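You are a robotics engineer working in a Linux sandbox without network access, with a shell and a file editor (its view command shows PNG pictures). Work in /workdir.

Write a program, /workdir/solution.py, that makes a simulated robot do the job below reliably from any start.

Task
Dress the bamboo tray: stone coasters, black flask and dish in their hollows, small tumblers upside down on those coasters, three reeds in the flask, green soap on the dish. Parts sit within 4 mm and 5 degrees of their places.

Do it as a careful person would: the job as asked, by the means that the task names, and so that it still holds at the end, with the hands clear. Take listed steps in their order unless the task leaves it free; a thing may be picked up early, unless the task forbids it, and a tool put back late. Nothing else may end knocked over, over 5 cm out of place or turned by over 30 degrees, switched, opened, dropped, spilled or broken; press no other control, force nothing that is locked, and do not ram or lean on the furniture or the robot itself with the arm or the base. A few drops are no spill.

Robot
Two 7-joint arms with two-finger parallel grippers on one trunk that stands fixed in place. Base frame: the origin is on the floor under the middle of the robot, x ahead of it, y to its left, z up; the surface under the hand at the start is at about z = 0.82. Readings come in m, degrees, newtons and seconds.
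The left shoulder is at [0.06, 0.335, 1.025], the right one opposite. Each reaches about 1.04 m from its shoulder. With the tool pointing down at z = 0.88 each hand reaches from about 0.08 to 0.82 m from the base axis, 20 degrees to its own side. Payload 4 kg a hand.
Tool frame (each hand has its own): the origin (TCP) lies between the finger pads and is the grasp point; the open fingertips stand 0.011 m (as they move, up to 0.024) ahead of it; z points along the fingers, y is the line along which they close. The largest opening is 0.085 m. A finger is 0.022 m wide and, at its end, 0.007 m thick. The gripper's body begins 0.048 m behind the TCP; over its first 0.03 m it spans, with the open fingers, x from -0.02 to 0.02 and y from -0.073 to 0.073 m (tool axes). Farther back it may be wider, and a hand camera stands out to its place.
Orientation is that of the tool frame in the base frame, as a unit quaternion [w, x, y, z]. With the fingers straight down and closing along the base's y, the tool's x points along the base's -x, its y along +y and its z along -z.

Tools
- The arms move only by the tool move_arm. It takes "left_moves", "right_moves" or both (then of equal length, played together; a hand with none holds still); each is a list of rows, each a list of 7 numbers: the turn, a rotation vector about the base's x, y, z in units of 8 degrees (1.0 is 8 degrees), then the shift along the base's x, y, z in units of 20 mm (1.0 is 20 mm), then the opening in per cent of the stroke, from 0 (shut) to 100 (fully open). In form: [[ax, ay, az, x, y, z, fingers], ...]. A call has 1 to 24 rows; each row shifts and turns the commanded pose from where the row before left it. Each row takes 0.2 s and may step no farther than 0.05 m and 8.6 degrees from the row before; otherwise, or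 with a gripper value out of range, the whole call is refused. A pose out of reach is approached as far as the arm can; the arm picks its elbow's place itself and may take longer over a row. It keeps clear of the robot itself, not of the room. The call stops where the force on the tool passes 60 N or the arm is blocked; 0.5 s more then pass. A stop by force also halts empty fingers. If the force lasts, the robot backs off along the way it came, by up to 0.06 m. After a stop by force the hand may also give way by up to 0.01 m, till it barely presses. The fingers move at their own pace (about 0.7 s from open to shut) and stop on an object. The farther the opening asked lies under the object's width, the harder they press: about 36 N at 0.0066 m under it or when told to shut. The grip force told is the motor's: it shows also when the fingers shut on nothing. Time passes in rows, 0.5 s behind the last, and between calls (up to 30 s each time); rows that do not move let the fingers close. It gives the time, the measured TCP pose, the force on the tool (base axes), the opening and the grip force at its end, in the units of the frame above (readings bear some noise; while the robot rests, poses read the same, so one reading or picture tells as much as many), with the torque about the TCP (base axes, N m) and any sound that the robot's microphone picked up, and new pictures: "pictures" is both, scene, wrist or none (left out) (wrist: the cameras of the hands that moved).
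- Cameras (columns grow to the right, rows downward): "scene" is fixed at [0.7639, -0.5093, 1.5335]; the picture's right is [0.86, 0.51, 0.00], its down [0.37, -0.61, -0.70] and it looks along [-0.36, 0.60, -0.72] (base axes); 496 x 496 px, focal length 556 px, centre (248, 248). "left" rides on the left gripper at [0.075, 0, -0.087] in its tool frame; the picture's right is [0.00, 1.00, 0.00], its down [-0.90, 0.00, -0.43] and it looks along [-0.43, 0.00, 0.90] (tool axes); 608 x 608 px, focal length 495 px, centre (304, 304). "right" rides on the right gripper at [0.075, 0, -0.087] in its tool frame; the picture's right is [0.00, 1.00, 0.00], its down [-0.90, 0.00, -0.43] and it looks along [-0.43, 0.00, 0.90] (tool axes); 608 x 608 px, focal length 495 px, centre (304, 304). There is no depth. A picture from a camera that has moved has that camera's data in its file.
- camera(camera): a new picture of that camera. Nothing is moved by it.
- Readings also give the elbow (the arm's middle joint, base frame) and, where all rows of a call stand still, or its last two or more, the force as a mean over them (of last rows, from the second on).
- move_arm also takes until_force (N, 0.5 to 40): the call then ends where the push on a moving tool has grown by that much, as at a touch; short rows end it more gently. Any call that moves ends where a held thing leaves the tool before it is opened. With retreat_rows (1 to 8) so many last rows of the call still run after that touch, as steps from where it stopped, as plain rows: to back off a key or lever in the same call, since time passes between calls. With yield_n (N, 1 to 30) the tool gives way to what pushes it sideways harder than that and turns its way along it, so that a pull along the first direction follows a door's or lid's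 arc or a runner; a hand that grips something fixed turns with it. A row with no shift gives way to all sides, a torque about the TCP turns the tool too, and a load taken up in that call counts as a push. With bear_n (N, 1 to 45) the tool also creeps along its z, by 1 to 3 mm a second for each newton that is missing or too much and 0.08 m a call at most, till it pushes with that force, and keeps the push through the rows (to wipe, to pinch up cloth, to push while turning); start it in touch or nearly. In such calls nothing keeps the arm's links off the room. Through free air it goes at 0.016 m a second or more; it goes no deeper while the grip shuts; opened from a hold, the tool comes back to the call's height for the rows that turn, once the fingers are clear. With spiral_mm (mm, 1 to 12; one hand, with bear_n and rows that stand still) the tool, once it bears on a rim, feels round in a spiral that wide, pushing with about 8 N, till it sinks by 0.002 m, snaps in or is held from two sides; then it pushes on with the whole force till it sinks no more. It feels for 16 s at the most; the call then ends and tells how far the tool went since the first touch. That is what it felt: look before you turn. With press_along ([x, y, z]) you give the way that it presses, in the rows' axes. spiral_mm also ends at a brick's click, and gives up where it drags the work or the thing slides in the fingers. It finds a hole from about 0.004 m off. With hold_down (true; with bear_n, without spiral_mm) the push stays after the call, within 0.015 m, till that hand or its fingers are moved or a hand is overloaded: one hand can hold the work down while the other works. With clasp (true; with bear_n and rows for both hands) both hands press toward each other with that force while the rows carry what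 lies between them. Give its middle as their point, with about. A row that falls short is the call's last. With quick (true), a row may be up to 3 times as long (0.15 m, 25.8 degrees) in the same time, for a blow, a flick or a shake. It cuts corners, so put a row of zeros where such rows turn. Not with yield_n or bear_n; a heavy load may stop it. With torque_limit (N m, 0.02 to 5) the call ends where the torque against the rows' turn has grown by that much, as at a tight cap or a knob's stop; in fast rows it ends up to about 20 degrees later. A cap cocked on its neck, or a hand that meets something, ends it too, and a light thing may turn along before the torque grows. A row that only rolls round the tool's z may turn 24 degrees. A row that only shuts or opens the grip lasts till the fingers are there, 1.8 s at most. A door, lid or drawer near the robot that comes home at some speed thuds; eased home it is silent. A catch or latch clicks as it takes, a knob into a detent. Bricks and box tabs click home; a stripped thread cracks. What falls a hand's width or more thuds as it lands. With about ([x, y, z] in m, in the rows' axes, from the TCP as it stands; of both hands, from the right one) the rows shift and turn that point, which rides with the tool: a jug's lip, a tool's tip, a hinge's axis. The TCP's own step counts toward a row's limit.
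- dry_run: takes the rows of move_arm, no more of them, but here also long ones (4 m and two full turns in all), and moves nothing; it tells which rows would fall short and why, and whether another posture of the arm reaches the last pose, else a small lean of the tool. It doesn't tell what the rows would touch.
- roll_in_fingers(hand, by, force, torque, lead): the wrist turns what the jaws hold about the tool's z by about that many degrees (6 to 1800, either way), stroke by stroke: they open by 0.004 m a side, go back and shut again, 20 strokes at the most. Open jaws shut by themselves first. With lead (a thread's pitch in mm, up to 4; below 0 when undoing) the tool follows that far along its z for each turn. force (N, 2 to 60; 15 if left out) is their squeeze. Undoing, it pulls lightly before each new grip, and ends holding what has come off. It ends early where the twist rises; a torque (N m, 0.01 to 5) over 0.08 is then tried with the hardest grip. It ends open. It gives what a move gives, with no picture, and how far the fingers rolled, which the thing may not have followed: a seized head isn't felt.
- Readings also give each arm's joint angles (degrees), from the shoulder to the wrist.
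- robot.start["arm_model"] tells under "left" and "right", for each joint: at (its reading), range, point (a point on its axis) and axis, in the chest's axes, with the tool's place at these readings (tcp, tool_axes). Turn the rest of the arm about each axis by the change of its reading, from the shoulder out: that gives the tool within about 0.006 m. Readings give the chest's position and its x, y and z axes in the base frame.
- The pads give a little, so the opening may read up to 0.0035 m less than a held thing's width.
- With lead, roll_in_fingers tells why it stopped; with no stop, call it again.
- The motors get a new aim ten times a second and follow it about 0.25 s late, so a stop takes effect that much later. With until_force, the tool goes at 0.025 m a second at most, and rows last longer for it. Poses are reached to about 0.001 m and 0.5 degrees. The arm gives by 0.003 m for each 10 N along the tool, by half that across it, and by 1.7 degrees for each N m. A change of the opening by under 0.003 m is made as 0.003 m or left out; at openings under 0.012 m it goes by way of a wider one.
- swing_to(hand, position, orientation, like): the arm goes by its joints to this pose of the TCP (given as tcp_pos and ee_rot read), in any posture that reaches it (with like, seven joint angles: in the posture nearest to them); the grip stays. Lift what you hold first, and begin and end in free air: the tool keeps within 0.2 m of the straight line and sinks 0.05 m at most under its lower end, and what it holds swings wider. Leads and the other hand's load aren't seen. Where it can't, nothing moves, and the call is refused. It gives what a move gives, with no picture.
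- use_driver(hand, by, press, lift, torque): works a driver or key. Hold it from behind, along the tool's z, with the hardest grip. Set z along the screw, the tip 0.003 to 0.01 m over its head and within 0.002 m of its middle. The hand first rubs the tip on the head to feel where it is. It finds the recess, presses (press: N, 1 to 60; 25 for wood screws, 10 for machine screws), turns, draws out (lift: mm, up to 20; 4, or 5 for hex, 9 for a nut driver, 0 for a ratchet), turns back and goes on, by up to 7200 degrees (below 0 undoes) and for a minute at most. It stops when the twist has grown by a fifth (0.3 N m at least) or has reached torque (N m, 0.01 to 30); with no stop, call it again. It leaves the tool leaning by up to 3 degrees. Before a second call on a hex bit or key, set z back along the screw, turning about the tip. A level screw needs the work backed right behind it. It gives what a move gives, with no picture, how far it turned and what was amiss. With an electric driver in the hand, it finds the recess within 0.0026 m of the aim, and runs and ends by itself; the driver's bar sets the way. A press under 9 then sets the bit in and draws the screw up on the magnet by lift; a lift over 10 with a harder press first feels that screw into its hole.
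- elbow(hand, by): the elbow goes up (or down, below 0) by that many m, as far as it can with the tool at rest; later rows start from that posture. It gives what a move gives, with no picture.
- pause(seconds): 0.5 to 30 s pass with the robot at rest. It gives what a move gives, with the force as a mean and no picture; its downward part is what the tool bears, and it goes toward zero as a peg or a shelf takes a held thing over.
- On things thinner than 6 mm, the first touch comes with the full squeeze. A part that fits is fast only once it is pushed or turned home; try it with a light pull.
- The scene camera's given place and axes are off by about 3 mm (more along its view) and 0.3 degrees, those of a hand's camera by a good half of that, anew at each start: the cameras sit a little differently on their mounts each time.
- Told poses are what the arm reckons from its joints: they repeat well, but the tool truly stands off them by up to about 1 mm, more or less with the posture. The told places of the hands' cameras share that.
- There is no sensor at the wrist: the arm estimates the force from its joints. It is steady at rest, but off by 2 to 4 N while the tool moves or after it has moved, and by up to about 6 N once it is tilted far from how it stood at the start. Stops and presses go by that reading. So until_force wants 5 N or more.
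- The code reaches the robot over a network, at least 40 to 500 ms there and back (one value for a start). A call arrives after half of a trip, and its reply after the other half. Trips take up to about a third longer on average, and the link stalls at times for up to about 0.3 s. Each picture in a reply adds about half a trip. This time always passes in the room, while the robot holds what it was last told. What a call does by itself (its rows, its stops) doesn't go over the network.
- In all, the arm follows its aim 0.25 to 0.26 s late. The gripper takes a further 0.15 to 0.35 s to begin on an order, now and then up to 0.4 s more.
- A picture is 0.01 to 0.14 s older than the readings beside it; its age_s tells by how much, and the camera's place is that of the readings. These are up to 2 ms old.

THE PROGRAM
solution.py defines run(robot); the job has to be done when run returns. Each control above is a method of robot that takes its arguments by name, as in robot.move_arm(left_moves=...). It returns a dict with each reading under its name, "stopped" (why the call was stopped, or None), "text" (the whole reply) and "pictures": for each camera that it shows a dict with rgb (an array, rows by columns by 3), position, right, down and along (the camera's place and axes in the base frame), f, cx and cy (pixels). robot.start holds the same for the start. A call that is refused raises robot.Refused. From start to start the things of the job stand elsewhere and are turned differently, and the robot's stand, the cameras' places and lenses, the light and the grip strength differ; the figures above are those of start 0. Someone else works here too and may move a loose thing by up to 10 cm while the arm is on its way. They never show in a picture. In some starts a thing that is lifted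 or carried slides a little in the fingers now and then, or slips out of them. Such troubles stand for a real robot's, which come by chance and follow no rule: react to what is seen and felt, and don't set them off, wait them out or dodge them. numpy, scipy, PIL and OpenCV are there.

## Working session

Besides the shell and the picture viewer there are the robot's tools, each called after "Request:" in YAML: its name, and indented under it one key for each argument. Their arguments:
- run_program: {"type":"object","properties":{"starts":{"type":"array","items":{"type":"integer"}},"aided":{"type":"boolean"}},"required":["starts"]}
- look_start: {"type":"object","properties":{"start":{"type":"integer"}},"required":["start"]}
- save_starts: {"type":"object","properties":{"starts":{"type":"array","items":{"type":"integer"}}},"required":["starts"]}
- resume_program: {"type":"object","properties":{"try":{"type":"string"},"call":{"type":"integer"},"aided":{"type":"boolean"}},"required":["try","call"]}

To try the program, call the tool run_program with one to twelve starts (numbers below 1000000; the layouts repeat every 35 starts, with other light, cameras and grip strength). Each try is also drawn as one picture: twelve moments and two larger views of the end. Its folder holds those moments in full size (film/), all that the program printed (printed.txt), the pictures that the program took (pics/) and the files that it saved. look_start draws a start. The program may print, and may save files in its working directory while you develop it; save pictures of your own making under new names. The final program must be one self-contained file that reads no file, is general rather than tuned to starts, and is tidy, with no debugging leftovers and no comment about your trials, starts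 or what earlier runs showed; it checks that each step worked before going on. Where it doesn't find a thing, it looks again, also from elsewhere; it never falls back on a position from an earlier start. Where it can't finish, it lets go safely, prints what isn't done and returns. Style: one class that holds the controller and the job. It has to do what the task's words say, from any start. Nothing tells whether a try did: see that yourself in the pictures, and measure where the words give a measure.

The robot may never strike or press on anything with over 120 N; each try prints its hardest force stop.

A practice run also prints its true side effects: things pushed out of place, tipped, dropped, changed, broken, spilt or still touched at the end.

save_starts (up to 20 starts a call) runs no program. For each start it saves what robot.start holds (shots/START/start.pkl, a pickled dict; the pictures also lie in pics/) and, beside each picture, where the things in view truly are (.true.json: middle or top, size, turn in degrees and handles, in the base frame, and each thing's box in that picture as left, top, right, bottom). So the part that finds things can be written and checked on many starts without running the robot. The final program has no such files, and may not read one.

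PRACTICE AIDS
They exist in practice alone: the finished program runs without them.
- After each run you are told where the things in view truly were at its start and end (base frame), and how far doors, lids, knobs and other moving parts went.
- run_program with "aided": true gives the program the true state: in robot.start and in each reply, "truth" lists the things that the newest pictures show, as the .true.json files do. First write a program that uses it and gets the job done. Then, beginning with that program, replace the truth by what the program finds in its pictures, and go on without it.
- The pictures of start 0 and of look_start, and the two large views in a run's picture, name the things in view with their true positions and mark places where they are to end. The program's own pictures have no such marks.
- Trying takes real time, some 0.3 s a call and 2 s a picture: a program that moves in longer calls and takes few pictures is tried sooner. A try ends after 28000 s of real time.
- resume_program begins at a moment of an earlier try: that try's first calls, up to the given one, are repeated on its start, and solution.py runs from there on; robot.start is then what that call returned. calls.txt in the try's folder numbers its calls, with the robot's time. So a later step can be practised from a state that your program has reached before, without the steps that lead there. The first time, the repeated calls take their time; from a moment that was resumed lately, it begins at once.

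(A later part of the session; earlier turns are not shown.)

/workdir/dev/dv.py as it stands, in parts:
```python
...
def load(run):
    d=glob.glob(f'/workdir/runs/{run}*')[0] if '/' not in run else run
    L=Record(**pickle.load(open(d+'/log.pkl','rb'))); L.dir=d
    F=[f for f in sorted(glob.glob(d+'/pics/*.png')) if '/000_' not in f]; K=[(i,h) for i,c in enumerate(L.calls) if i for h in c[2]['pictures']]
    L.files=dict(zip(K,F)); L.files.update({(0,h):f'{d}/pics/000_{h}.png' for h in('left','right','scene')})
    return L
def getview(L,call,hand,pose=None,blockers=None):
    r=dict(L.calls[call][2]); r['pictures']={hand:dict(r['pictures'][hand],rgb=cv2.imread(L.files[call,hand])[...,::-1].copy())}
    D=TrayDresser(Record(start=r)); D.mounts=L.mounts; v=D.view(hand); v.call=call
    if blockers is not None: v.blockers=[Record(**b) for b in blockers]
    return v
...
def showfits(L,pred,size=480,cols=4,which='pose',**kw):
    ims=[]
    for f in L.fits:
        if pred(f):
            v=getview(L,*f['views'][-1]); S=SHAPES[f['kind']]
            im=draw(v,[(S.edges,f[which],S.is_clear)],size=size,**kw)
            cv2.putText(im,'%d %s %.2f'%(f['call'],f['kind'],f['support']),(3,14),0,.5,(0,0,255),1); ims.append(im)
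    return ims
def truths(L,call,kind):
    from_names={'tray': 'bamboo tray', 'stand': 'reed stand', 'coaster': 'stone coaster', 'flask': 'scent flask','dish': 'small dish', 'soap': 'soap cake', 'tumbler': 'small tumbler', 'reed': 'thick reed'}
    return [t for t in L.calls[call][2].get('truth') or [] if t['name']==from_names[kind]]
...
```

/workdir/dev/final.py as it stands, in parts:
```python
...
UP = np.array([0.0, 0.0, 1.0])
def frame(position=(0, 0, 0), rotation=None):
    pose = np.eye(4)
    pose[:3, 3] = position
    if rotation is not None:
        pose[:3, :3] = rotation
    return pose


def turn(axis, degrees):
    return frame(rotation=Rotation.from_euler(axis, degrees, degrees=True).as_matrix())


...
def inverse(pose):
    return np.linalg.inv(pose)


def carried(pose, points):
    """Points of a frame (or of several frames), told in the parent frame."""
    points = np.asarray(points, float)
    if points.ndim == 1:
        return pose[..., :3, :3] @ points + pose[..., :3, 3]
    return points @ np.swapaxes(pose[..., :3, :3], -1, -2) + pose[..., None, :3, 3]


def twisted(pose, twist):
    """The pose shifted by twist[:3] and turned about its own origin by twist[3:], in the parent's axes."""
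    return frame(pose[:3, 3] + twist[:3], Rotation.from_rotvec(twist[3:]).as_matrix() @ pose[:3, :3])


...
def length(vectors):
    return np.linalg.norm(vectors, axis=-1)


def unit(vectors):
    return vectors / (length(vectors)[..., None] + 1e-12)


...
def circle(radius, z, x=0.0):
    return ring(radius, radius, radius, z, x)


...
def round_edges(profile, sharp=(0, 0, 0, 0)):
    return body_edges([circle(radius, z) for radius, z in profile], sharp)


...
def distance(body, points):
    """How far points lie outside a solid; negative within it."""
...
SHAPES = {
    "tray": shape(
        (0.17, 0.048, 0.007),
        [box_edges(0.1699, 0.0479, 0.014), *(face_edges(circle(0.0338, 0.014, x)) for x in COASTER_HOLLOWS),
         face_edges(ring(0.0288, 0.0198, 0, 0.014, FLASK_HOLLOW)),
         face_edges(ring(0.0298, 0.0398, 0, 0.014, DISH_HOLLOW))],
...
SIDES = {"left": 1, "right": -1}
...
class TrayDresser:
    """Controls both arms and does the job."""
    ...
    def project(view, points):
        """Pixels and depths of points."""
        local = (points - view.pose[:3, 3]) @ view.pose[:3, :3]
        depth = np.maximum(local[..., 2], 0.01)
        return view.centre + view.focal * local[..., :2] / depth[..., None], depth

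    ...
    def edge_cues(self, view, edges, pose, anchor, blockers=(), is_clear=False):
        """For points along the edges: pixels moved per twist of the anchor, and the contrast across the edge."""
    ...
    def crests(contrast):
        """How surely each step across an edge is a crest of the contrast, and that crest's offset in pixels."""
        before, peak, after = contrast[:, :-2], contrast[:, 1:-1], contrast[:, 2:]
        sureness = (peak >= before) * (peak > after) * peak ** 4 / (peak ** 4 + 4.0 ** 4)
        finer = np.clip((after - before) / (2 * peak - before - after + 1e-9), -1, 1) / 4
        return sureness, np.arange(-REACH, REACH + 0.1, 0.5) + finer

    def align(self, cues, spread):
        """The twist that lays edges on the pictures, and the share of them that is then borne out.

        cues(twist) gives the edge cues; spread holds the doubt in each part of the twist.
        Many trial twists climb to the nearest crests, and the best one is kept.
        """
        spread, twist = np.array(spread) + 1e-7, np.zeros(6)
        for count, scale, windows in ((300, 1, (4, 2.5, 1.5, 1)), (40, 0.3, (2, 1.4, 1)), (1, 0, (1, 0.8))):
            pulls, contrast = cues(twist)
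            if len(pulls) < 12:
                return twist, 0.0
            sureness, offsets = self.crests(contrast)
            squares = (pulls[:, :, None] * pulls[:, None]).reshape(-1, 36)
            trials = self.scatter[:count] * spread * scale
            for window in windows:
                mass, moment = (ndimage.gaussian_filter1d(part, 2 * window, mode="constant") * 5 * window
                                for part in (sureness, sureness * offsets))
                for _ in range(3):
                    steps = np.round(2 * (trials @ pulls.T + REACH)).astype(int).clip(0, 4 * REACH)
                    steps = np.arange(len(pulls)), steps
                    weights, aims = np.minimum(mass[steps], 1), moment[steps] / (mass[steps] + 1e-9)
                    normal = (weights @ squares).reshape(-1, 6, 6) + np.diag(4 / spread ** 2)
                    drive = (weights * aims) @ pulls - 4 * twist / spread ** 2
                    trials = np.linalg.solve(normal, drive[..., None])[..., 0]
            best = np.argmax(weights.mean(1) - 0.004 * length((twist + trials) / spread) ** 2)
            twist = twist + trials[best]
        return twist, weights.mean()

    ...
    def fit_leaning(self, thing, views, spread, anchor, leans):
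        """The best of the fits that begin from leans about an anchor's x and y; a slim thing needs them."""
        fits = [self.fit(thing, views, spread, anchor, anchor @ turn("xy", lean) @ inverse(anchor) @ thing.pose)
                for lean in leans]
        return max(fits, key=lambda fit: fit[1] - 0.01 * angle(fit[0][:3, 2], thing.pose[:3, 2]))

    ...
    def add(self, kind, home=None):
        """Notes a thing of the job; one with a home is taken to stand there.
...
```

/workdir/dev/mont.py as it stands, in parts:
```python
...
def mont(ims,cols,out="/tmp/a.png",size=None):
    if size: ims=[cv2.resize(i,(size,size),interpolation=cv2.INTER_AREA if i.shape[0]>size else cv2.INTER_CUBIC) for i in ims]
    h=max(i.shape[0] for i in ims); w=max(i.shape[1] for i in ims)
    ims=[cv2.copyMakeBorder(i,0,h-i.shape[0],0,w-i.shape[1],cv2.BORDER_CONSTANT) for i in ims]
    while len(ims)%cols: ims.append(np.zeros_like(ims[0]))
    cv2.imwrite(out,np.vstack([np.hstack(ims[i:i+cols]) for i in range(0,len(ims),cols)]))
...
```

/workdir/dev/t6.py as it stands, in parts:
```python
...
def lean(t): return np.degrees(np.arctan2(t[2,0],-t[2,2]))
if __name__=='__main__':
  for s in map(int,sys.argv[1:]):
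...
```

```bash
cd /workdir/runs && sed -n 128,172p 012_start5/dev.log | cut -c1-170; echo ...; sed -n '195,2000p' 012_start5/dev.log | grep '!!\|plan' | cut -c1-150 | uniq -f2 | head -70
```

```text
184 451.8    fit tumbler 0.53 [ 1.1 -0.3 -0.5] [-0.  0.  0.] tilt 180.0 E[ 0.1  1.7 -0.5] T180
184 451.8    misfit tumbler 0.43
184 451.8 plan reed right cost 0.3 w 6 at [ 520.1 -323.1  826. ] az 73 lean 18
184 451.8 pick right reed
186 457.5    fit stand 0.79 [-0.5 -0.1 -0.3] [-0.  -0.   0.2] tilt 0.0 E[ 0.7  1.8 -0.3] T0
186 457.5    fit reed 0.62 [-0.2  0.1 -0. ] [-1.4 -1.4 -0. ] tilt 2.0 E[ 1.1  1.3 -0.1] T2
188 461.0    fit stand 0.81 [-0.1  0.1 -0.5] [ 0. -0.  0.] tilt 0.0 E[ 0.6  1.9 -0.5] T0
188 461.0    fit reed 0.66 [-0.5  0.1 -0. ] [0.  0.1 0. ] tilt 1.9 E[ 0.7  1.5 -0.1] T2
190 465.7    feel True [ 0.3  0.5 -0.2] F [0.4, -0.5, 3.4]
191 468.1    fingers right -6.0 -> 0.0061 31.3 [0.3, -0.5, 3.5]
192 470.6 put right 
194 476.7    fit reed* 0.72 [-0.5  0.  -1. ] [-0.1 -2.  -0. ] tilt 2.0 E[-1.7 -1.2  0.1] T0
194 476.7    fit flask 0.75 [-0.2  0.3  0.1] [-0.  -0.  -0.2] tilt 0.0 E[0.1 2.  0.1] T0
196 480.6    fit flask 0.79 [-0.   0.2  0.1] [-0.  0. -0.] tilt 0.0 E[0.3 2.  0.1] T0
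198 483.2    fit flask 0.80 [ 0.  -0.1  0.1] [-0.   0.   0.3] tilt 0.0 E[0.2 1.9 0.1] T0
203 490.9    feel False [-0.3 -0.5 62.7] F [-0.1, -0.2, 3.3]
204 492.3 !! put ended holding
204 492.3 put right 
206 495.7    fit reed* 0.77 [-0.1  0.   0. ] [-0.1 -0.4 -0. ] tilt 0.3 E[-1.3 -2.   0.8] T2
206 495.7    fit flask 0.75 [-0.  -0.1  0.2] [ 0.  -0.  -0.4] tilt 0.0 E[0.1 1.9 0.2] T0
208 499.6    fit flask 0.76 [0.  0.2 0.1] [-0.   0.   0.2] tilt 0.0 E[0.2 2.  0.1] T0
210 502.2    fit flask 0.80 [0.1 0.  0.1] [ 0.  0. -0.] tilt 0.0 E[0.2 2.  0.1] T0
215 510.1    feel False [ 0.2  0.6 62.7] F [1.1, -0.3, 2.5]
216 511.6 !! put ended holding
216 511.6 put right 
218 514.9    fit reed* 0.78 [-0. -0.  0.] [-0.  -0.1 -0. ] tilt 0.3 E[-1.6 -2.   0.3] T3
218 514.9    fit flask 0.74 [-0.   0.   0.2] [ 0.  -0.  -0.2] tilt 0.0 E[0.1 2.  0.2] T0
220 518.7    fit flask 0.80 [-0.  -0.1  0.1] [-0.   0.   0.2] tilt 0.0 E[0.4 2.  0.1] T0
222 521.3    fit flask 0.77 [0.  0.  0.1] [-0.   0.   0.2] tilt 0.0 E[0.3 2.  0.1] T0
227 529.1    feel False [-0.2 -0.3 62.5] F [1.1, -0.1, 3.3]
228 530.5 !! put ended holding
228 530.5 put right 
230 533.9    fit reed* 0.77 [-0.  0. -0.] [0. 0. 0.] tilt 0.3 E[-1.8 -1.8  0.4] T3
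230 533.9    fit flask 0.75 [-0.   0.   0.1] [ 0.  -0.  -0.4] tilt 0.0 E[-0.   2.3  0.1] T0
232 537.8    fit flask 0.76 [ 0.1 -0.   0.1] [-0.   0.   0.2] tilt 0.0 E[0.3 2.2 0.1] T0
234 540.3    fit flask 0.80 [0.  0.1 0.1] [-0.  0. -0.] tilt 0.0 E[0.3 1.9 0.1] T0
236 544.5    feel False [-0.9  0.  62.6] F [1.3, 0.0, 2.6]
237 545.9 !! put ended holding
237 545.9 put right 
239 549.3    fit reed* 0.76 [-0.  -0.   0.1] [-0. -0. -0.] tilt 0.5 E[-0.9 -0.9  0.7] T3
239 549.3    fit flask 0.76 [ 0.  -0.1  0.1] [ 0.  -0.  -0.1] tilt 0.0 E[0.1 2.1 0.1] T0
241 553.2    fit flask 0.77 [0.  0.1 0.1] [-0.   0.   0.2] tilt 0.0 E[0.4 2.2 0.1] T0
243 555.8    fit flask 0.79 [-0.1 -0.1  0.1] [-0.   0.  -0.1] tilt 0.0 E[0.2 2.2 0.1] T0
248 563.5    feel False [ 0.2 -0.2 62.3] F [0.9, -0.6, 4.3]
249 564.9 !! put ended holding
...
288 630.5 !! put ended holding
310 666.3 !! set_aside right
322 690.7 !! put ended holding
343 737.0 plan reed right cost 0.3 w 6 at [ 520.5 -291.   826. ] az 73 lean 18
364 785.0 plan reed right cost 0.0 w 6 at [ 521.6 -259.3  826. ] az 43 lean 18
373 802.7 !! TEXT right hand out of reach, approached as far as the arm can: row 10 (row 10: joint 1 at its end (1 is at the shoulder); short by 0.014
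373 806.2 !! move right False miss [ -7.8 -11.7  36.9] [0.3 0.3 4.5] q [175.5 -46.4  93.4  58.7  70.9 106.5 -62.5] model [ 30.8  31.    0.   58.6 -18.
373 806.2 !! put ended holding
374 806.2 !! TEXT right hand out of reach, approached as far as the arm can: row 1 (row 1: joint 1 at its end (1 is at the shoulder); short by 0.007 m
374 807.3 !! move right False miss [ -7.9 -11.8  37.2] [0.3 0.2 4.5] q [175.4 -46.4  93.3  58.7  70.9 106.4 -62.4] model [ 30.8  31.    0.   58.6 -18.
374 807.3 !! put ended holding
375 807.3 !! TEXT right hand out of reach, approached as far as the arm can: row 1 (row 1: joint 1 at its end (1 is at the shoulder); short by 0.007 m
375 808.5 !! move right False miss [ -7.9 -11.8  37.1] [0.3 0.3 4.5] q [175.4 -46.4  93.3  58.7  70.9 106.4 -62.4] model [ 30.8  31.    0.   58.6 -18.
375 808.5 !! put ended holding
376 808.5 !! TEXT right hand out of reach, approached as far as the arm can: row 1 (row 1: joint 1 at its end (1 is at the shoulder); short by 0.007 m
376 809.6 !! move right False miss [ -7.9 -11.8  37.1] [0.3 0.3 4.5] q [175.4 -46.4  93.3  58.7  70.9 106.4 -62.4] model [ 30.8  31.    0.   58.6 -18.
376 809.6 !! put ended holding
377 809.6 !! TEXT right hand out of reach, approached as far as the arm can: row 1 (row 1: joint 1 at its end (1 is at the shoulder); short by 0.007 m
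377 810.8 !! move right False miss [ -7.9 -11.8  37.1] [0.3 0.3 4.5] q [175.4 -46.4  93.3  58.7  70.9 106.4 -62.4] model [ 30.8  31.    0.   58.6 -18.
377 810.8 !! put ended holding
378 810.8 !! TEXT right hand out of reach, approached as far as the arm can: row 1 (row 1: joint 1 at its end (1 is at the shoulder); short by 0.007 m
378 811.9 !! move right False miss [ -7.9 -11.8  37.1] [0.3 0.3 4.5] q [175.4 -46.4  93.3  58.7  70.9 106.4 -62.4] model [ 30.8  31.    0.   58.6 -18.
378 811.9 !! put ended holding
379 811.9 !! TEXT right hand out of reach, approached as far as the arm can: row 1 (row 1: joint 1 at its end (1 is at the shoulder); short by 0.007 m
379 813.0 !! move right False miss [ -7.9 -11.8  37.1] [0.3 0.3 4.5] q [175.4 -46.4  93.3  58.7  70.9 106.4 -62.4] model [ 30.8  31.    0.   58.6 -18.
379 813.0 !! put ended holding
380 813.0 !! TEXT right hand out of reach, approached as far as the arm can: row 1 (row 1: joint 1 at its end (1 is at the shoulder); short by 0.007 m
380 814.2 !! move right False miss [ -7.9 -11.8  37.1] [0.3 0.3 4.5] q [175.4 -46.4  93.3  58.7  70.9 106.4 -62.4] model [ 30.8  31.    0.   58.6 -18.
380 814.2 !! put ended holding
381 814.2 !! TEXT right hand out of reach, approached as far as the arm can: row 1 (row 1: joint 1 at its end (1 is at the shoulder); short by 0.007 m
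381 815.3 !! move right False miss [ -7.9 -11.8  37.1] [0.3 0.3 4.5] q [175.4 -46.4  93.3  58.7  70.9 106.4 -62.4] model [ 30.8  31.    0.   58.6 -18.
381 815.3 !! put ended holding
382 815.3 !! TEXT right hand out of reach, approached as far as the arm can: row 1 (row 1: joint 1 at its end (1 is at the shoulder); short by 0.007 m
382 816.4 !! move right False miss [ -7.9 -11.8  37.1] [0.3 0.3 4.5] q [175.4 -46.4  93.3  58.7  70.9 106.4 -62.4] model [ 30.8  31.    0.   58.6 -18.
382 816.4 !! put ended holding
383 816.4 !! TEXT right hand out of reach, approached as far as the arm can: row 1 (row 1: joint 1 at its end (1 is at the shoulder); short by 0.007 m
383 817.5 !! move right False miss [ -7.9 -11.8  37.1] [0.3 0.3 4.5] q [175.4 -46.4  93.3  58.7  70.9 106.4 -62.4] model [ 30.8  31.    0.   58.6 -18.
383 817.5 !! put ended holding
383 817.5 !! set_aside right
392 833.9 !! put ended holding
419 878.9 plan soap right cost 0.6 w 42 at [ 479.8 -177.5  820. ] az -30 lean 18
437 912.7 !! TEXT right hand out of reach, approached as far as the arm can: row 13 (row 13: joint 1 at its end (1 is at the shoulder); short by 0.013
437 916.8 !! move right False miss [  3.9 -11.8  -1.1] [0.2 0.5 2.6] q [175.2 -43.7  95.2  78.6  69.6  85.4 -71. ] model [ 40.8  23.8   0.   74.8 -20.
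439 920.1 !! misfit tumbler 1.33
439 920.1 !! inspect tumbler
440 920.1 !! TEXT right hand out of reach, approached as far as the arm can: row 7 (row 7: joint 1 at its end (1 is at the shoulder); short by 0.028 m
440 924.3 !! move right False miss [ -5.2 -53.1  17.1] [ 0.1 -0.  -0.2] q [175.4 -52.3  90.8  83.3  79.9  88.3 -79.3] model [ 42.3  31.7   0.   74.7 -
440 924.3 !! confirm failed tumbler views 0 tint False
440 924.3 !! inspect -> False
440 924.3 !! find tumbler
441 924.3 !! TEXT right hand out of reach, approached as far as the arm can: row 1 (row 1: joint 1 at its end (1 is at the shoulder); short by 0.02 m 
441 925.4 !! move right False miss [  36.5 -102.9  -60.5] [ 0.3 -0.4 -0.3] q [175.2 -52.1  90.7  83.8  80.1  87.9 -79.8] model [ 49.4  30.8   0.   61.
442 925.4 !! TEXT right hand out of reach, approached as far as the arm can: row 4 (row 4: joint 1 at its end (1 is at the shoulder); short by 0.009 m
442 927.1 !! move right False miss [ 4.7 -1.7 -7.5] [ 0.1 -0.1 -0.2] q [175.5 -45.4  89.5  80.9  73.4  90.9 -77.6] model [ 41.3  20.5   0.   77.9 -20.
442 927.1 !! confirm failed tumbler views 0 tint False
460 968.5 !! inspect tumbler
463 976.8 !! find reed
467 984.7 !! confirm failed reed views 2 tint True
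467 984.7 !! search reed True [ 365.3 -353.1  823. ] tilt 90 E[-1.4  0.7 -0. ] T90
467 984.7 !! inspect reed
469 994.2 plan reed right cost 5.9 w 6 at [ 366.  -353.1  823. ] az 42 lean -25
480 1023.3 !! pick -> False
480 1023.3 !! inspect reed
482 1027.0 plan reed right cost 6.1 w 6 at [ 371.4 -356.9  823. ] az 43 lean -25
491 1042.1 !! TEXT right hand out of reach, approached as far as the arm can: row 13 (row 13: joint 1, 6 at its end (1 is at the shoulder); short by 0
491 1046.0 !! move right False miss [-47.6 -74.9  -8.7] [ 6.6 39.7 31.6] q [175.1 -56.2  88.   92.8  81.5 117.3 -96.9] model [ 52.   49.6   0.   66.4 
491 1046.0 !! put ended holding
492 1046.0 !! TEXT right hand out of reach, approached as far as the arm can: row 1 (row 1: joint 1, 6 at its end (1 is at the shoulder); short by 0.0
492 1047.2 !! move right False miss [-46.8 -74.7  -8.1] [ 6.6 39.  31.1] q [175.3 -56.1  88.4  92.8  81.7 117.2 -97.6] model [ 52.   49.6   0.   66.4 
492 1047.2 !! put ended holding
```

```bash
cd /workdir/dev && cat > x.py <<'E'
from dv import *
np.set_printoptions(precision=0,suppress=True,linewidth=200)
for run,h,step,end in (('012_start5','right',12,380),('012_start1','left',10,200),):
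    L=load(run); print(run,h); last=None
    for i,c in enumerate(L.calls[:end]):
        q=np.array(c[2][h+'_joint angles'])
        if last is None or abs(q[2]-last[2])>12 or i==end-1:
            print(i,c[0],q,'tcp',np.array(c[2][h+'_tcp_pos'])*100,'elb',np.array(c[2][h+'_elbow'])*100); last=q
for run in ('012_start0','012_start3','012_start4','012_start6'):
    L=load(run); print(run,[ (np.array([c[2][h+'_joint angles'][:3] for c in L.calls[5:]]).min(0),np.array([c[2][h+'_joint angles'][:3] for c in L.calls[5:]]).max(0)) for h in SIDES])
print([ (j['range']) for j in L.calls[0][2]['arm_model']['left']['joints']] if 'joints' in L.calls[0][2]['arm_model']['left'] else L.calls[0][2]['arm_model']['left'].keys())
E
python x.py
cat > x2.py <<'E'
from dv import *
L=load('012_start5')
mont(showfits(L,lambda f:f['kind']=='reed' and f['held'] and f['call'] in(194,206,239),size=520,pad=45),cols=3)
E
python x2.py
```

```text
012_start5 right
0 start [  62.   22.   94.   83.  -22.   98. -150.] tcp [ 42. -34. 114.] elb [ 15. -19. 141.]
2 swing_to [  2. -11.  13. 102.  -3.  61.  12.] tcp [ 44. -39. 116.] elb [ -2. -34. 144.]
14 move_arm [ 16.  -0. -24.  93.  19.  66. -44.] tcp [ 44. -13. 116.] elb [  6. -34. 145.]
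20 move_arm [-45.   9.   2.  76. -10.  78.  28.] tcp [ 42. -64. 118.] elb [ 10. -38. 144.]
21 move_arm [  8.  35. -39.  85.  24.  58.  -6.] tcp [51. -4. 95.] elb [ 30. -30. 137.]
30 move_arm [ 26.  50. -21.  51.  24.  73. -44.] tcp [63.  2. 94.] elb [ 35. -19. 130.]
41 move_arm [ 28.  51. -37.  56.  28.  62.   1.] tcp [55. 17. 95.] elb [ 35. -18. 129.]
58 move_arm [  7.  36.   4.  76.  17.  64. -82.] tcp [ 63. -37.  95.] elb [ 31. -31. 136.]
66 move_arm [  9.  33. -20.  79.  21.  55. -34.] tcp [ 63. -15.  98.] elb [ 28. -30. 138.]
75 move_arm [  23.   20.   -2.  105.   20.   63. -119.] tcp [ 43. -26.  95.] elb [ 19. -28. 142.]
83 move_arm [-10.  21. -20.  80.  -4.  65.  36.] tcp [ 58. -24. 107.] elb [ 21. -36. 142.]
94 move_arm [-48.   9.  -2.  76.  -9.  78.  27.] tcp [ 42. -64. 118.] elb [ 10. -38. 144.]
120 move_arm [-30.  36. -28. 110. -90.  70.  54.] tcp [ 56. -11. 113.] elb [ 27. -45. 137.]
130 move_arm [ 22.  44.  -5.  52. -10.  72.  51.] tcp [ 63.   2. 100.] elb [ 33. -22. 133.]
144 move_arm [ 77.  22.  21.  96.   9.  39. -35.] tcp [ 39.  13. 100.] elb [ 10. -17. 141.]
146 move_arm [62.  8.  8. 94. -5. 50.  8.] tcp [ 34.  10. 110.] elb [  9. -28. 144.]
150 move_arm [ 78.  27.  24.  89.  16.  52. -67.] tcp [ 42.   9. 100.] elb [ 11. -14. 140.]
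152 move_arm [ 71. -26.  78.  86.  29.  79.  -8.] tcp [ 42. -59. 117.] elb [  1. -50. 140.]
174 move_arm [168. -50. 113.  68.  41.  70.  14.] tcp [ 63.  -7. 100.] elb [ 38. -38. 130.]
185 move_arm [121. -45.  89.  85.  32.  82.  45.] tcp [ 52. -33. 106.] elb [ 22. -57. 133.]
193 move_arm [157. -43. 104.  65.  36.  83.  21.] tcp [ 60. -14. 110.] elb [ 32. -43. 134.]
311 move_arm [119. -45.  78.  88.  30.  82.  38.] tcp [ 49. -28. 110.] elb [ 21. -58. 133.]
352 move_arm [151. -34. 110.  76.  33.  70. -22.] tcp [ 61. -18. 110.] elb [ 27. -43. 138.]
365 move_arm [123. -34.  90.  95.  33.  68.   7.] tcp [ 52. -26. 106.] elb [ 20. -52. 137.]
379 move_arm [175. -46.  93.  59.  71. 106. -62.] tcp [ 60. -13. 114.] elb [ 36. -34. 132.]
012_start1 left
0 start [ 32.   6.  -2.  78.   0.  97. 146.] tcp [ 35.  13. 117.] elb [ 10.  31. 144.]
5 move_arm [  3.   0. -37.  92.  20.  67. -45.] tcp [ 44.  13. 116.] elb [  6.  34. 145.]
11 move_arm [-62.  10. -20.  75.  -5.  78.  24.] tcp [ 42.  64. 118.] elb [  9.  40. 144.]
29 move_arm [ 10.  59. -34.  37.  33.  71. -14.] tcp [78.  9. 95.] elb [ 42.  27. 124.]
64 move_arm [  7.  66. -62.  36.  50.  69.   9.] tcp [77.  0. 95.] elb [ 44.  29. 120.]
73 move_arm [ 40.  53. -25.  59.  64.  69. -92.] tcp [65. -9. 95.] elb [ 32.  12. 128.]
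90 move_arm [-66.   6. -39.  87.  -1.  67.  10.] tcp [ 47.  54. 115.] elb [  7.  37. 144.]
155 move_arm [ -6.   8. -57.  98.  32.  62. -62.] tcp [ 44.  10. 110.] elb [ 11.  34. 144.]
159 move_arm [-40. -10. -20. 101. -14.  63.  24.] tcp [ 44.  39. 116.] elb [ -0.  28. 144.]
161 move_arm [-60.  -8. -88.  91.   6.  64. -31.] tcp [ 44.  13. 116.] elb [  2.  28. 144.]
163 move_arm [-118.  -28. -113.   69.  -25.   70.   -1.] tcp [ 60.  13. 116.] elb [ 14.  14. 139.]
167 move_arm [-175.  -28.  -88.   75.  -46.   94.   57.] tcp [ 42.  64. 118.] elb [ 26.  30. 139.]
179 move_arm [-120.  -20.  -64.   96.  -46.   88.   81.] tcp [ 44.  39. 116.] elb [ 13.  20. 142.]
181 move_arm [-94. -46. -51.  95. -62.  98.  54.] tcp [ 44.  13. 116.] elb [  7.   2. 131.]
183 move_arm [-121.  -47.  -74.   72.  -72.   96.   48.] tcp [ 60.  13. 116.] elb [ 21.   6. 131.]
197 move_arm [-150.  -66.  -97.   43.  -75.   76.   14.] tcp [83. 19. 99.] elb [ 39.  12. 119.]
199 move_arm [-175.  -28.  -88.   75.  -46.   94.   57.] tcp [ 42.  64. 118.] elb [ 26.  30. 139.]
012_start0 [(array([-90.,   0., -98.]), array([40., 80., 14.])), (array([-60., -10., -58.]), array([69., 59., 26.]))]
012_start3 [(array([-96.,   0., -95.]), array([20., 77., -6.])), (array([-46., -27., -35.]), array([78., 60., 88.]))]
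012_start4 [(array([ -96.,    0., -102.]), array([ 26.,  83., -13.])), (array([-97., -11., -95.]), array([47., 74., 55.]))]
012_start6 [(array([-92.,   0., -94.]), array([44., 76.,  9.])), (array([-46., -10., -43.]), array([72., 67., 72.]))]
dict_keys(['at', 'range', 'point', 'axis', 'slides', 'tcp', 'tool_axes'])
```

View /tmp/a.png

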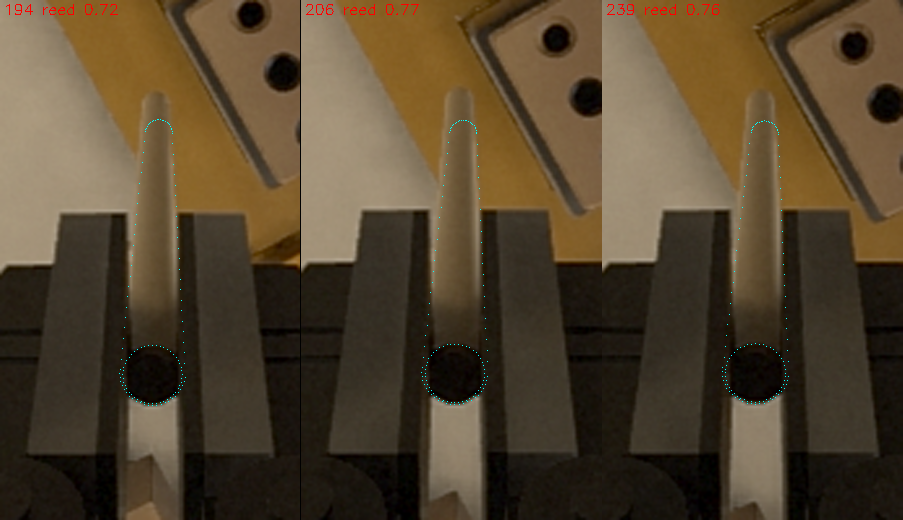

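```bash
cd /workdir/dev && cat > x.py <<'E'
from dv import *
ims=[]
for run in ['012_start%d'%s for s in (0,1,3,4,5,6)]:
    L=load(run); last=-99
    for f in L.fits:
        if f['kind']=='reed' and f['held']:
            if f['call']-last>14 and len(ims)<18:
                v=getview(L,*f['views'][-1]); u=TrayDresser.project(v,f['pose'][:3,3])[0]; c=u.round().astype(int)
                im=v.image[c[1]-28:c[1]+28,c[0]-21:c[0]+21]; im=(255*(im/255)**.7).astype(np.uint8)[...,::-1]
                im=cv2.resize(im,None,fx=4,fy=4,interpolation=cv2.INTER_CUBIC); cv2.circle(im,tuple(((u-c+(21.5,28.5))*4).astype(int).tolist()),1,(0,0,255),-1)
                cv2.putText(im,'%s/%d %d'%(run[9:],f['call'],np.degrees(np.arctan2(v.tool[2,0],-v.tool[2,2]))),(2,12),0,.45,(255,0,0),1); ims.append(im)
            last=f['call']
mont(ims,cols=6)
E
python x.py
```

```text
(no output)
```

View /tmp/a.png

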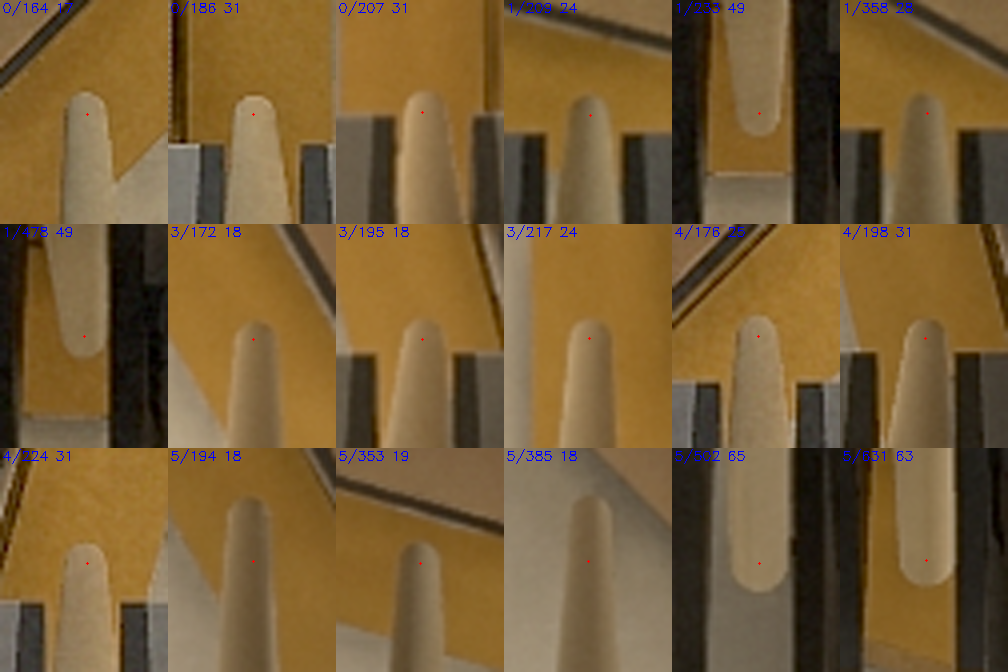

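```bash
cd /workdir/dev && cat > x.py <<'E'
from dv import *
cases=[]
for run in ['012_start%d'%s for s in (0,1,3,4,5,6)]:
    L=load(run); last=-99
    for f in L.fits:
        if f['kind']=='reed' and f['held']:
            if f['call']-last>14 or f['call'] in (206,239): cases.append((run[9:],f,getview(L,*f['views'][-1]),L))
            last=f['call']
def chroma(v,gain):
    im=v.image; c=gain*(im[...,2:]+8)/(im[...,:1]+8)
    return Record(**{**vars(v),'image':np.repeat(c,3,2).astype(np.float32)})
def foot_true(v,f):
    # end of the reed along its line, by the colour ratio
    a,b=TrayDresser.project(v,carried(f['pose'],[0*UP,.03*UP]))[0]; d=unit(a-b)
    s=np.arange(-14,30,.25); c=chroma(v,1).image[...,0]
    p=sum(ndimage.map_coordinates(c,(a+s[:,None]*d+(k,0)).T[::-1],order=1) for k in(-1,0,1))/3
    g=-ndimage.gaussian_filter1d(p,4,order=1); return a+d*(s[g.argmax()]-v.focal*.003/TrayDresser.project(v,f['pose'][:3,3])[1]),d,g.max()*4
for name,f,v,L in cases:
    D=TrayDresser(Record(start=L.calls[0][2])); th=D.add('reed'); th.pose=f['start']; D.grips={v.hand:Record(thing=th)}
    u,d,g=foot_true(v,f); out=[]
    for views in ([v],[chroma(v,60)],[chroma(v,100)],[v,chroma(v,100)]):
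        p,s=D.fit_leaning(th,views,(1,.3,1.5,.6,.8,.6),f['anchor'],product([0],(0,-2,2,-4,4,-6,6)))
        e=D.project(v,p[:3,3])[0]-u; out.append('%5.1f %4.1f (%.2f)'%(e@d,e[0],s))
    print('%s/%d g%.2f prior %5.1f'%(name,f['call'],g,(D.project(v,f['start'][:3,3])[0]-u)@d),' | '.join(out))
E
python x.py
```

```text
0/164 g0.12 prior   0.5  -0.3  0.0 (0.65) |  -0.3 -0.0 (0.49) |  -0.3 -0.0 (0.57) |  -0.3 -0.1 (0.62)
0/186 g0.12 prior  -1.0   0.7 -0.0 (0.75) |  -0.0  0.1 (0.55) |  -0.0  0.1 (0.64) |   0.3 -0.0 (0.67)
0/207 g0.07 prior   0.7  -0.2  0.0 (0.72) |   0.3  0.8 (0.58) |   0.3  0.8 (0.69) |   0.1  0.5 (0.69)
1/209 g0.07 prior   1.2   0.5  0.0 (0.76) |  -0.2 -0.0 (0.63) |  -0.2  0.0 (0.75) |   0.1 -0.0 (0.74)
1/233 g0.08 prior  -1.5  -0.1 -0.0 (0.75) |  -0.2 -0.2 (0.69) |  -0.2 -0.3 (0.79) |  -0.1 -0.2 (0.74)
1/358 g0.06 prior   1.8   0.5  0.0 (0.70) |   0.3 -0.6 (0.58) |   0.3 -0.7 (0.68) |   0.3 -0.3 (0.68)
1/478 g0.08 prior   0.7  -0.1 -0.0 (0.78) |  -0.2 -0.2 (0.62) |  -0.2 -0.3 (0.73) |  -0.2 -0.1 (0.73)
3/172 g0.05 prior  -0.2   1.4  0.0 (0.75) |   0.6  0.8 (0.67) |   0.5  0.8 (0.73) |   1.1  0.5 (0.71)
3/195 g0.05 prior   0.4   0.4  0.0 (0.76) |   0.3  0.2 (0.59) |   0.4  0.2 (0.69) |  -0.1  0.1 (0.71)
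3/217 g0.07 prior   1.6   0.4  0.0 (0.87) |   0.2  0.1 (0.63) |   0.2  0.1 (0.70) |   0.3  0.1 (0.76)
4/176 g0.10 prior  -1.0  -0.1  0.0 (0.68) |  -0.3  0.2 (0.41) |  -0.4  0.2 (0.53) |   0.2  0.0 (0.60)
4/198 g0.06 prior   1.5   0.4  0.0 (0.74) |   0.6  0.5 (0.63) |  -0.9  0.3 (0.71) |   0.3  0.2 (0.71)
4/224 g0.10 prior   1.0   0.2  0.0 (0.66) |   0.1 -0.4 (0.47) |   0.1 -0.5 (0.60) |   0.1 -0.3 (0.61)
5/194 g0.04 prior   2.1  -9.3 -0.2 (0.72) |   1.4 -1.1 (0.66) |   1.4 -1.2 (0.72) |   1.4 -1.3 (0.67)
5/206 g0.05 prior  -9.5 -11.3 -0.4 (0.77) |   1.5 -1.5 (0.65) |   1.5 -1.5 (0.70) |   1.5 -1.6 (0.71)
5/239 g0.06 prior -11.3 -11.3 -0.4 (0.76) |   0.7 -1.8 (0.66) |   0.6 -1.9 (0.72) |   0.4 -1.8 (0.71)
5/353 g0.08 prior  -0.2  -0.1 -0.0 (0.78) |  -0.4 -0.1 (0.67) |   0.4 -0.2 (0.75) |  -0.2 -0.1 (0.77)
5/385 g0.04 prior -10.8 -22.3 -0.3 (0.71) | -20.2  0.0 (0.64) | -19.9  0.0 (0.78) | -19.4  0.1 (0.74)
5/502 g0.00 prior   7.2   6.3  0.1 (0.84) |   7.6 -0.2 (0.76) |   7.7 -0.3 (0.83) |   6.7 -0.1 (0.84)
5/631 g0.08 prior  -0.7   0.8  0.0 (0.80) |   0.7 -0.1 (0.72) |   0.1 -0.1 (0.76) |   0.5 -0.0 (0.79)
6/165 g0.11 prior  -1.0   0.3 -0.0 (0.70) |  -0.3 -0.1 (0.59) |  -0.3 -0.2 (0.64) |   0.1 -0.2 (0.67)
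6/188 g0.08 prior   1.6   0.1  0.0 (0.70) |   0.3 -1.0 (0.56) |   0.2 -1.0 (0.72) |   0.1 -0.5 (0.69)
6/213 g0.12 prior  -2.2   0.3 -0.0 (0.70) |  -0.2 -0.2 (0.58) |  -0.3 -0.2 (0.64) |   0.1 -0.2 (0.69)
```

```bash
cd /workdir/dev && awk '$1>=122 && $1<=158' ../runs/012_start1/dev.log | grep 'fit tumb\|plan' | cut -c1-130 | head -16; cat > x2.py <<'E'
from dv import *
L=load('012_start1')
print(L.calls[0][2]['arm_model']['left']['range'])
for c in (124,126,129,131,139,145,149,158): print(c,[(t['centre'],t.get('tilt')) for t in truths(L,c,'tumbler')])
mont(showfits(L,lambda f:f['kind']=='tumbler' and not f['guess'] and f['call'] in(124,126,131,139),size=400,pad=25),cols=4)
E
python x2.py
```

```text
122 312.9    fit tumbler 0.24 [-1.8  7.4 -0.1] [ 0.  -0.  -0.1] tilt 180.0 E[178.1 -91.9  21.9] T0
124 327.3    fit tumbler 0.36 [-2.  -0.1 -0.3] [ 0.  -0.  -0.7] tilt 92.5 E[-1.1 -1.4  1.5] T89
124 327.3 plan tumbler left cost 6.8 w 56 at [557.9 160.4 849.5] az 22 lean -23
126 331.0    fit tumbler 0.32 [ 0.6 -0.   0.1] [-0.   0.   0.2] tilt 92.5 E[-0.5 -1.4  1.9] T89
129 335.7    fit tumbler 0.36 [-0.2  0.3 -0.4] [ 0.  -0.   0.1] tilt 92.5 E[-1.3 -1.1  1.4] T89
129 335.7 plan tumbler left cost 6.8 w 56 at [557.7 160.7 849.5] az 22 lean -22
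131 339.4    fit tumbler 0.32 [ 0.7 -0.   0.1] [-0.   0.  -0.1] tilt 92.5 E[-0.6 -1.2  1.9] T89
134 344.2    fit tumbler 0.36 [ 0.  -0.2 -0.4] [ 0. -0. -0.] tilt 92.5 E[-1.3 -1.4  1.4] T89
134 344.2 plan tumbler left cost 6.8 w 56 at [557.7 160.5 849.5] az 22 lean -22
136 347.9    fit tumbler 0.31 [ 0.5  0.2 -0.1] [-0.   0.  -0.1] tilt 92.5 E[-0.8 -1.2  1.7] T89
139 352.6    fit tumbler 0.33 [ 0.2  0.3 -0.4] [ 0.  -0.   0.1] tilt 92.5 E[-1.1 -1.1  1.4] T89
145 371.1    fit tumbler 0.37 [-0.3 -0.9 -0.4] [ 0.  -0.  -1.3] tilt 92.5 E[-1.3 -1.4  1.4] T89
147 375.8 plan tumbler left cost 6.9 w 56 at [557.7 160.7 849.5] az 23 lean -22
149 380.4    fit tumbler 0.32 [ 0.6  0.1 -0. ] [-0.   0.  -0.4] tilt 92.5 E[-0.7 -1.3  1.8] T89
152 385.2    fit tumbler 0.35 [-0.3  0.2 -0.4] [ 0. -0.  0.] tilt 92.5 E[-1.5 -1.2  1.4] T89
156 391.4    fit tumbler 0.00 [0. 0. 0.] [-0. -0.  0.] tilt 180.0 E[180.4 -99.8  22. ] T0
[[-175.0, 175.0], [-126.0, 126.0], [-175.0, 175.0], [2.0, 145.0], [-175.0, 175.0], [-117.0, 117.0], [-175.0, 175.0]]
124 [([0.595, 0.1, 0.859], 0), ([0.523, 0.147, 0.846], 89)]
126 [([0.595, 0.1, 0.859], 0), ([0.523, 0.147, 0.846], 89)]
129 [([0.595, 0.1, 0.859], 0), ([0.523, 0.147, 0.846], 89)]
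131 [([0.595, 0.1, 0.859], 0), ([0.523, 0.147, 0.846], 89)]
139 [([0.595, 0.1, 0.859], 0), ([0.523, 0.147, 0.846], 89)]
145 [([0.595, 0.1, 0.859], 0), ([0.523, 0.147, 0.846], 89)]
149 [([0.595, 0.1, 0.859], 0), ([0.523, 0.147, 0.846], 89)]
158 [([0.595, 0.1, 0.859], 0), ([0.523, 0.147, 0.846], 89)]
```

View /tmp/a.png

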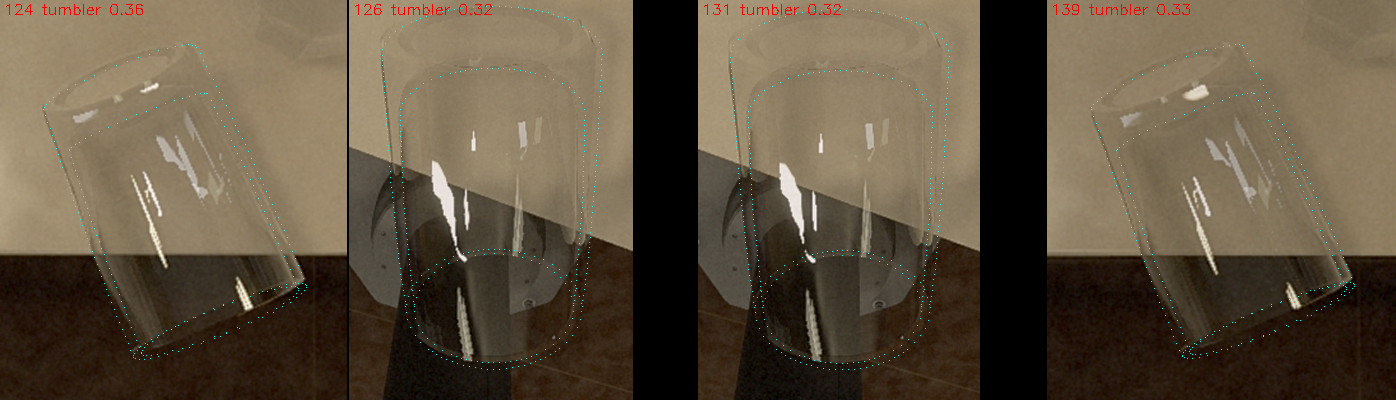

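```bash
cd /workdir/dev && cat > g1.py <<'E'
# dataset of tumbler views: positives (logged fits near the truth) and negatives (random poses in the same views)
from dv import *
rng=np.random.default_rng(0); P=[];N=[]
for run in ['011_start2','012_start0','012_start1','012_start3','012_start4','012_start5','012_start6']:
    L=load(run); seen=set()
    for f in L.fits:
        if f['kind']=='tumbler' and not f['guess'] and not f['held'] and f['views']:
            c=carried(f['pose'],.039*UP); T=truths(L,f['call'],'tumbler'); t=min(T,key=lambda t:length(c-t['centre'])) if T else None
            key=(tuple((c*100).round()),round(f['views'][-1][2][2,3],2))
            if t and length(c-t['centre'])<.004 and key not in seen:
                seen.add(key); p=f['pose'].copy(); mode='up' if p[2,2]>.7 else 'inv' if p[2,2]<-.7 else 'lie'
                if mode=='lie':
                    p=frame(t['centre'])@turn('z',np.degrees(np.arctan2(p[1,2],p[0,2])))@turn('y',88.5)@frame(-.039*UP)
                P.append((run,f['views'][-1],p,mode,f['others']))
    F=[f for f in L.fits if not f['guess'] and not f['held'] and len(f['views'])==1]
    for f in rng.choice(F,24):
        T=[t['centre'] for t in truths(L,f['call'],'tumbler')]
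        for _ in range(20):
            c=np.r_[f['pose'][:2,3]+rng.uniform(-.07,.07,2),.859]
            if all(length(c-t)>.03 for t in T) and all(distance(Record(**o),c-.03*UP)>.02 for o in f['others']) and length(c[:2]-f['pose'][:2,3])>.05:
                lie=rng.random()<.4
                p=frame(c-lie*.012*UP)@turn('z',rng.uniform(0,360))@turn('y',88.5*lie)@frame(-.039*UP)
                N.append((run,f['views'][-1],p,'neg',f['others'])); break
pickle.dump((P,N),open('/tmp/glass.pkl','wb')); print(len(P),len(N))
E
python g1.py
cat > g2.py <<'E'
from dv import *
P,N=pickle.load(open('/tmp/glass.pkl','rb')); Ls={r:load(r) for r in {p[0] for p in P}}
def run(name,edges,grain=1.0):
    out={}
    for r,va,p,mode,others in P+N:
        L=Ls[r]; v=getview(L,*va); v.grain*=grain; D=TrayDresser(Record(start=L.calls[0][2]))
        B=[Record(**o) for o in others]+v.blockers; A=frame(carried(p,.039*UP))
        cues=lambda tw:D.edge_cues(v,edges,A@twisted(np.eye(4),tw)@inverse(A)@p,A,B,True)
        tw,s=D.align(cues,np.r_[.0025,.0025,.0005,0,0,np.radians(2)])
        pulls,c=cues(tw)
        if len(c)<60: continue
        m=np.minimum(ndimage.gaussian_filter1d(D.crests(c)[0],1.6,mode='constant')*4,1)
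        out.setdefault(mode,[]).append((s,s-m[:,40:121].mean(),(s-m[:,40:121].mean())/(1-m[:,40:121].mean())))
    for j,n in enumerate(('s','s-c','rel')):
        print(name,n,' | '.join('%s %s'%(k,np.sort(np.array(x)[:,j])[[0,1,2,len(x)//2]if k!='neg' and len(x)>2 else [0] if k!='neg' else [-1,-2,-4,-8,len(x)//2]]) for k,x in sorted(out.items())),flush=True)
if __name__=='__main__':
    E=SHAPES['tumbler'].edges
    run('base',E); run('g.7',E,.7); run('g.5',E,.5)
    outer=[(0.0246, 0), (0.0267, 0.03), (0.0278, 0.06), (0.0278, 0.0775)]
    run('outer',round_edges(outer,[0,0,0,1]),.7); run('outer+base',round_edges(outer,[1,0,0,1]),.7)
E
python g2.py
```

```text
63 149
base s inv [0.34 0.36 0.44 0.52] | lie [0.36] | neg [0.25 0.21 0.18 0.17 0.08] | up [0.47 0.5  0.53 0.62]
base s-c inv [0.17 0.2  0.24 0.29] | lie [0.22] | neg [0.12 0.11 0.09 0.07 0.02] | up [0.31 0.33 0.36 0.42]
base rel inv [0.21 0.23 0.3  0.37] | lie [0.26] | neg [0.13 0.13 0.1  0.08 0.03] | up [0.37 0.4  0.44 0.53]
g.7 s inv [0.44 0.45 0.53 0.58] | lie [0.44] | neg [0.24 0.24 0.23 0.2  0.12] | up [0.53 0.59 0.59 0.66]
g.7 s-c inv [0.21 0.25 0.28 0.31] | lie [0.25] | neg [0.13 0.12 0.08 0.08 0.03] | up [0.33 0.36 0.37 0.43]
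g.7 rel inv [0.28 0.31 0.38 0.43] | lie [0.31] | neg [0.15 0.14 0.09 0.09 0.03] | up [0.41 0.47 0.48 0.56]
g.5 s inv [0.51 0.51 0.58 0.61] | lie [0.51] | neg [0.3  0.3  0.28 0.26 0.18] | up [0.58 0.61 0.63 0.69]
g.5 s-c inv [0.22 0.26 0.27 0.29] | lie [0.25] | neg [0.13 0.12 0.1  0.08 0.04] | up [0.32 0.34 0.34 0.41]
g.5 rel inv [0.31 0.35 0.4  0.43] | lie [0.34] | neg [0.15 0.15 0.12 0.09 0.04] | up [0.43 0.47 0.47 0.57]
outer s inv [0.52 0.53 0.54 0.6 ] | lie [0.51] | neg [0.32 0.28 0.28 0.24 0.14] | up [0.64 0.65 0.65 0.75]
outer s-c inv [0.27 0.27 0.27 0.32] | lie [0.33] | neg [0.22 0.17 0.15 0.12 0.05] | up [0.42 0.42 0.44 0.53]
outer rel inv [0.37 0.37 0.39 0.45] | lie [0.41] | neg [0.24 0.19 0.17 0.13 0.05] | up [0.54 0.55 0.56 0.67]
outer+base s inv [0.49 0.51 0.52 0.59] | lie [0.42] | neg [0.33 0.33 0.24 0.24 0.13] | up [0.56 0.59 0.59 0.65]
outer+base s-c inv [0.22 0.24 0.24 0.31] | lie [0.24] | neg [0.22 0.16 0.14 0.11 0.04] | up [0.34 0.37 0.38 0.43]
outer+base rel inv [0.3  0.33 0.35 0.44] | lie [0.29] | neg [0.25 0.18 0.15 0.12 0.04] | up [0.44 0.48 0.48 0.55]
```

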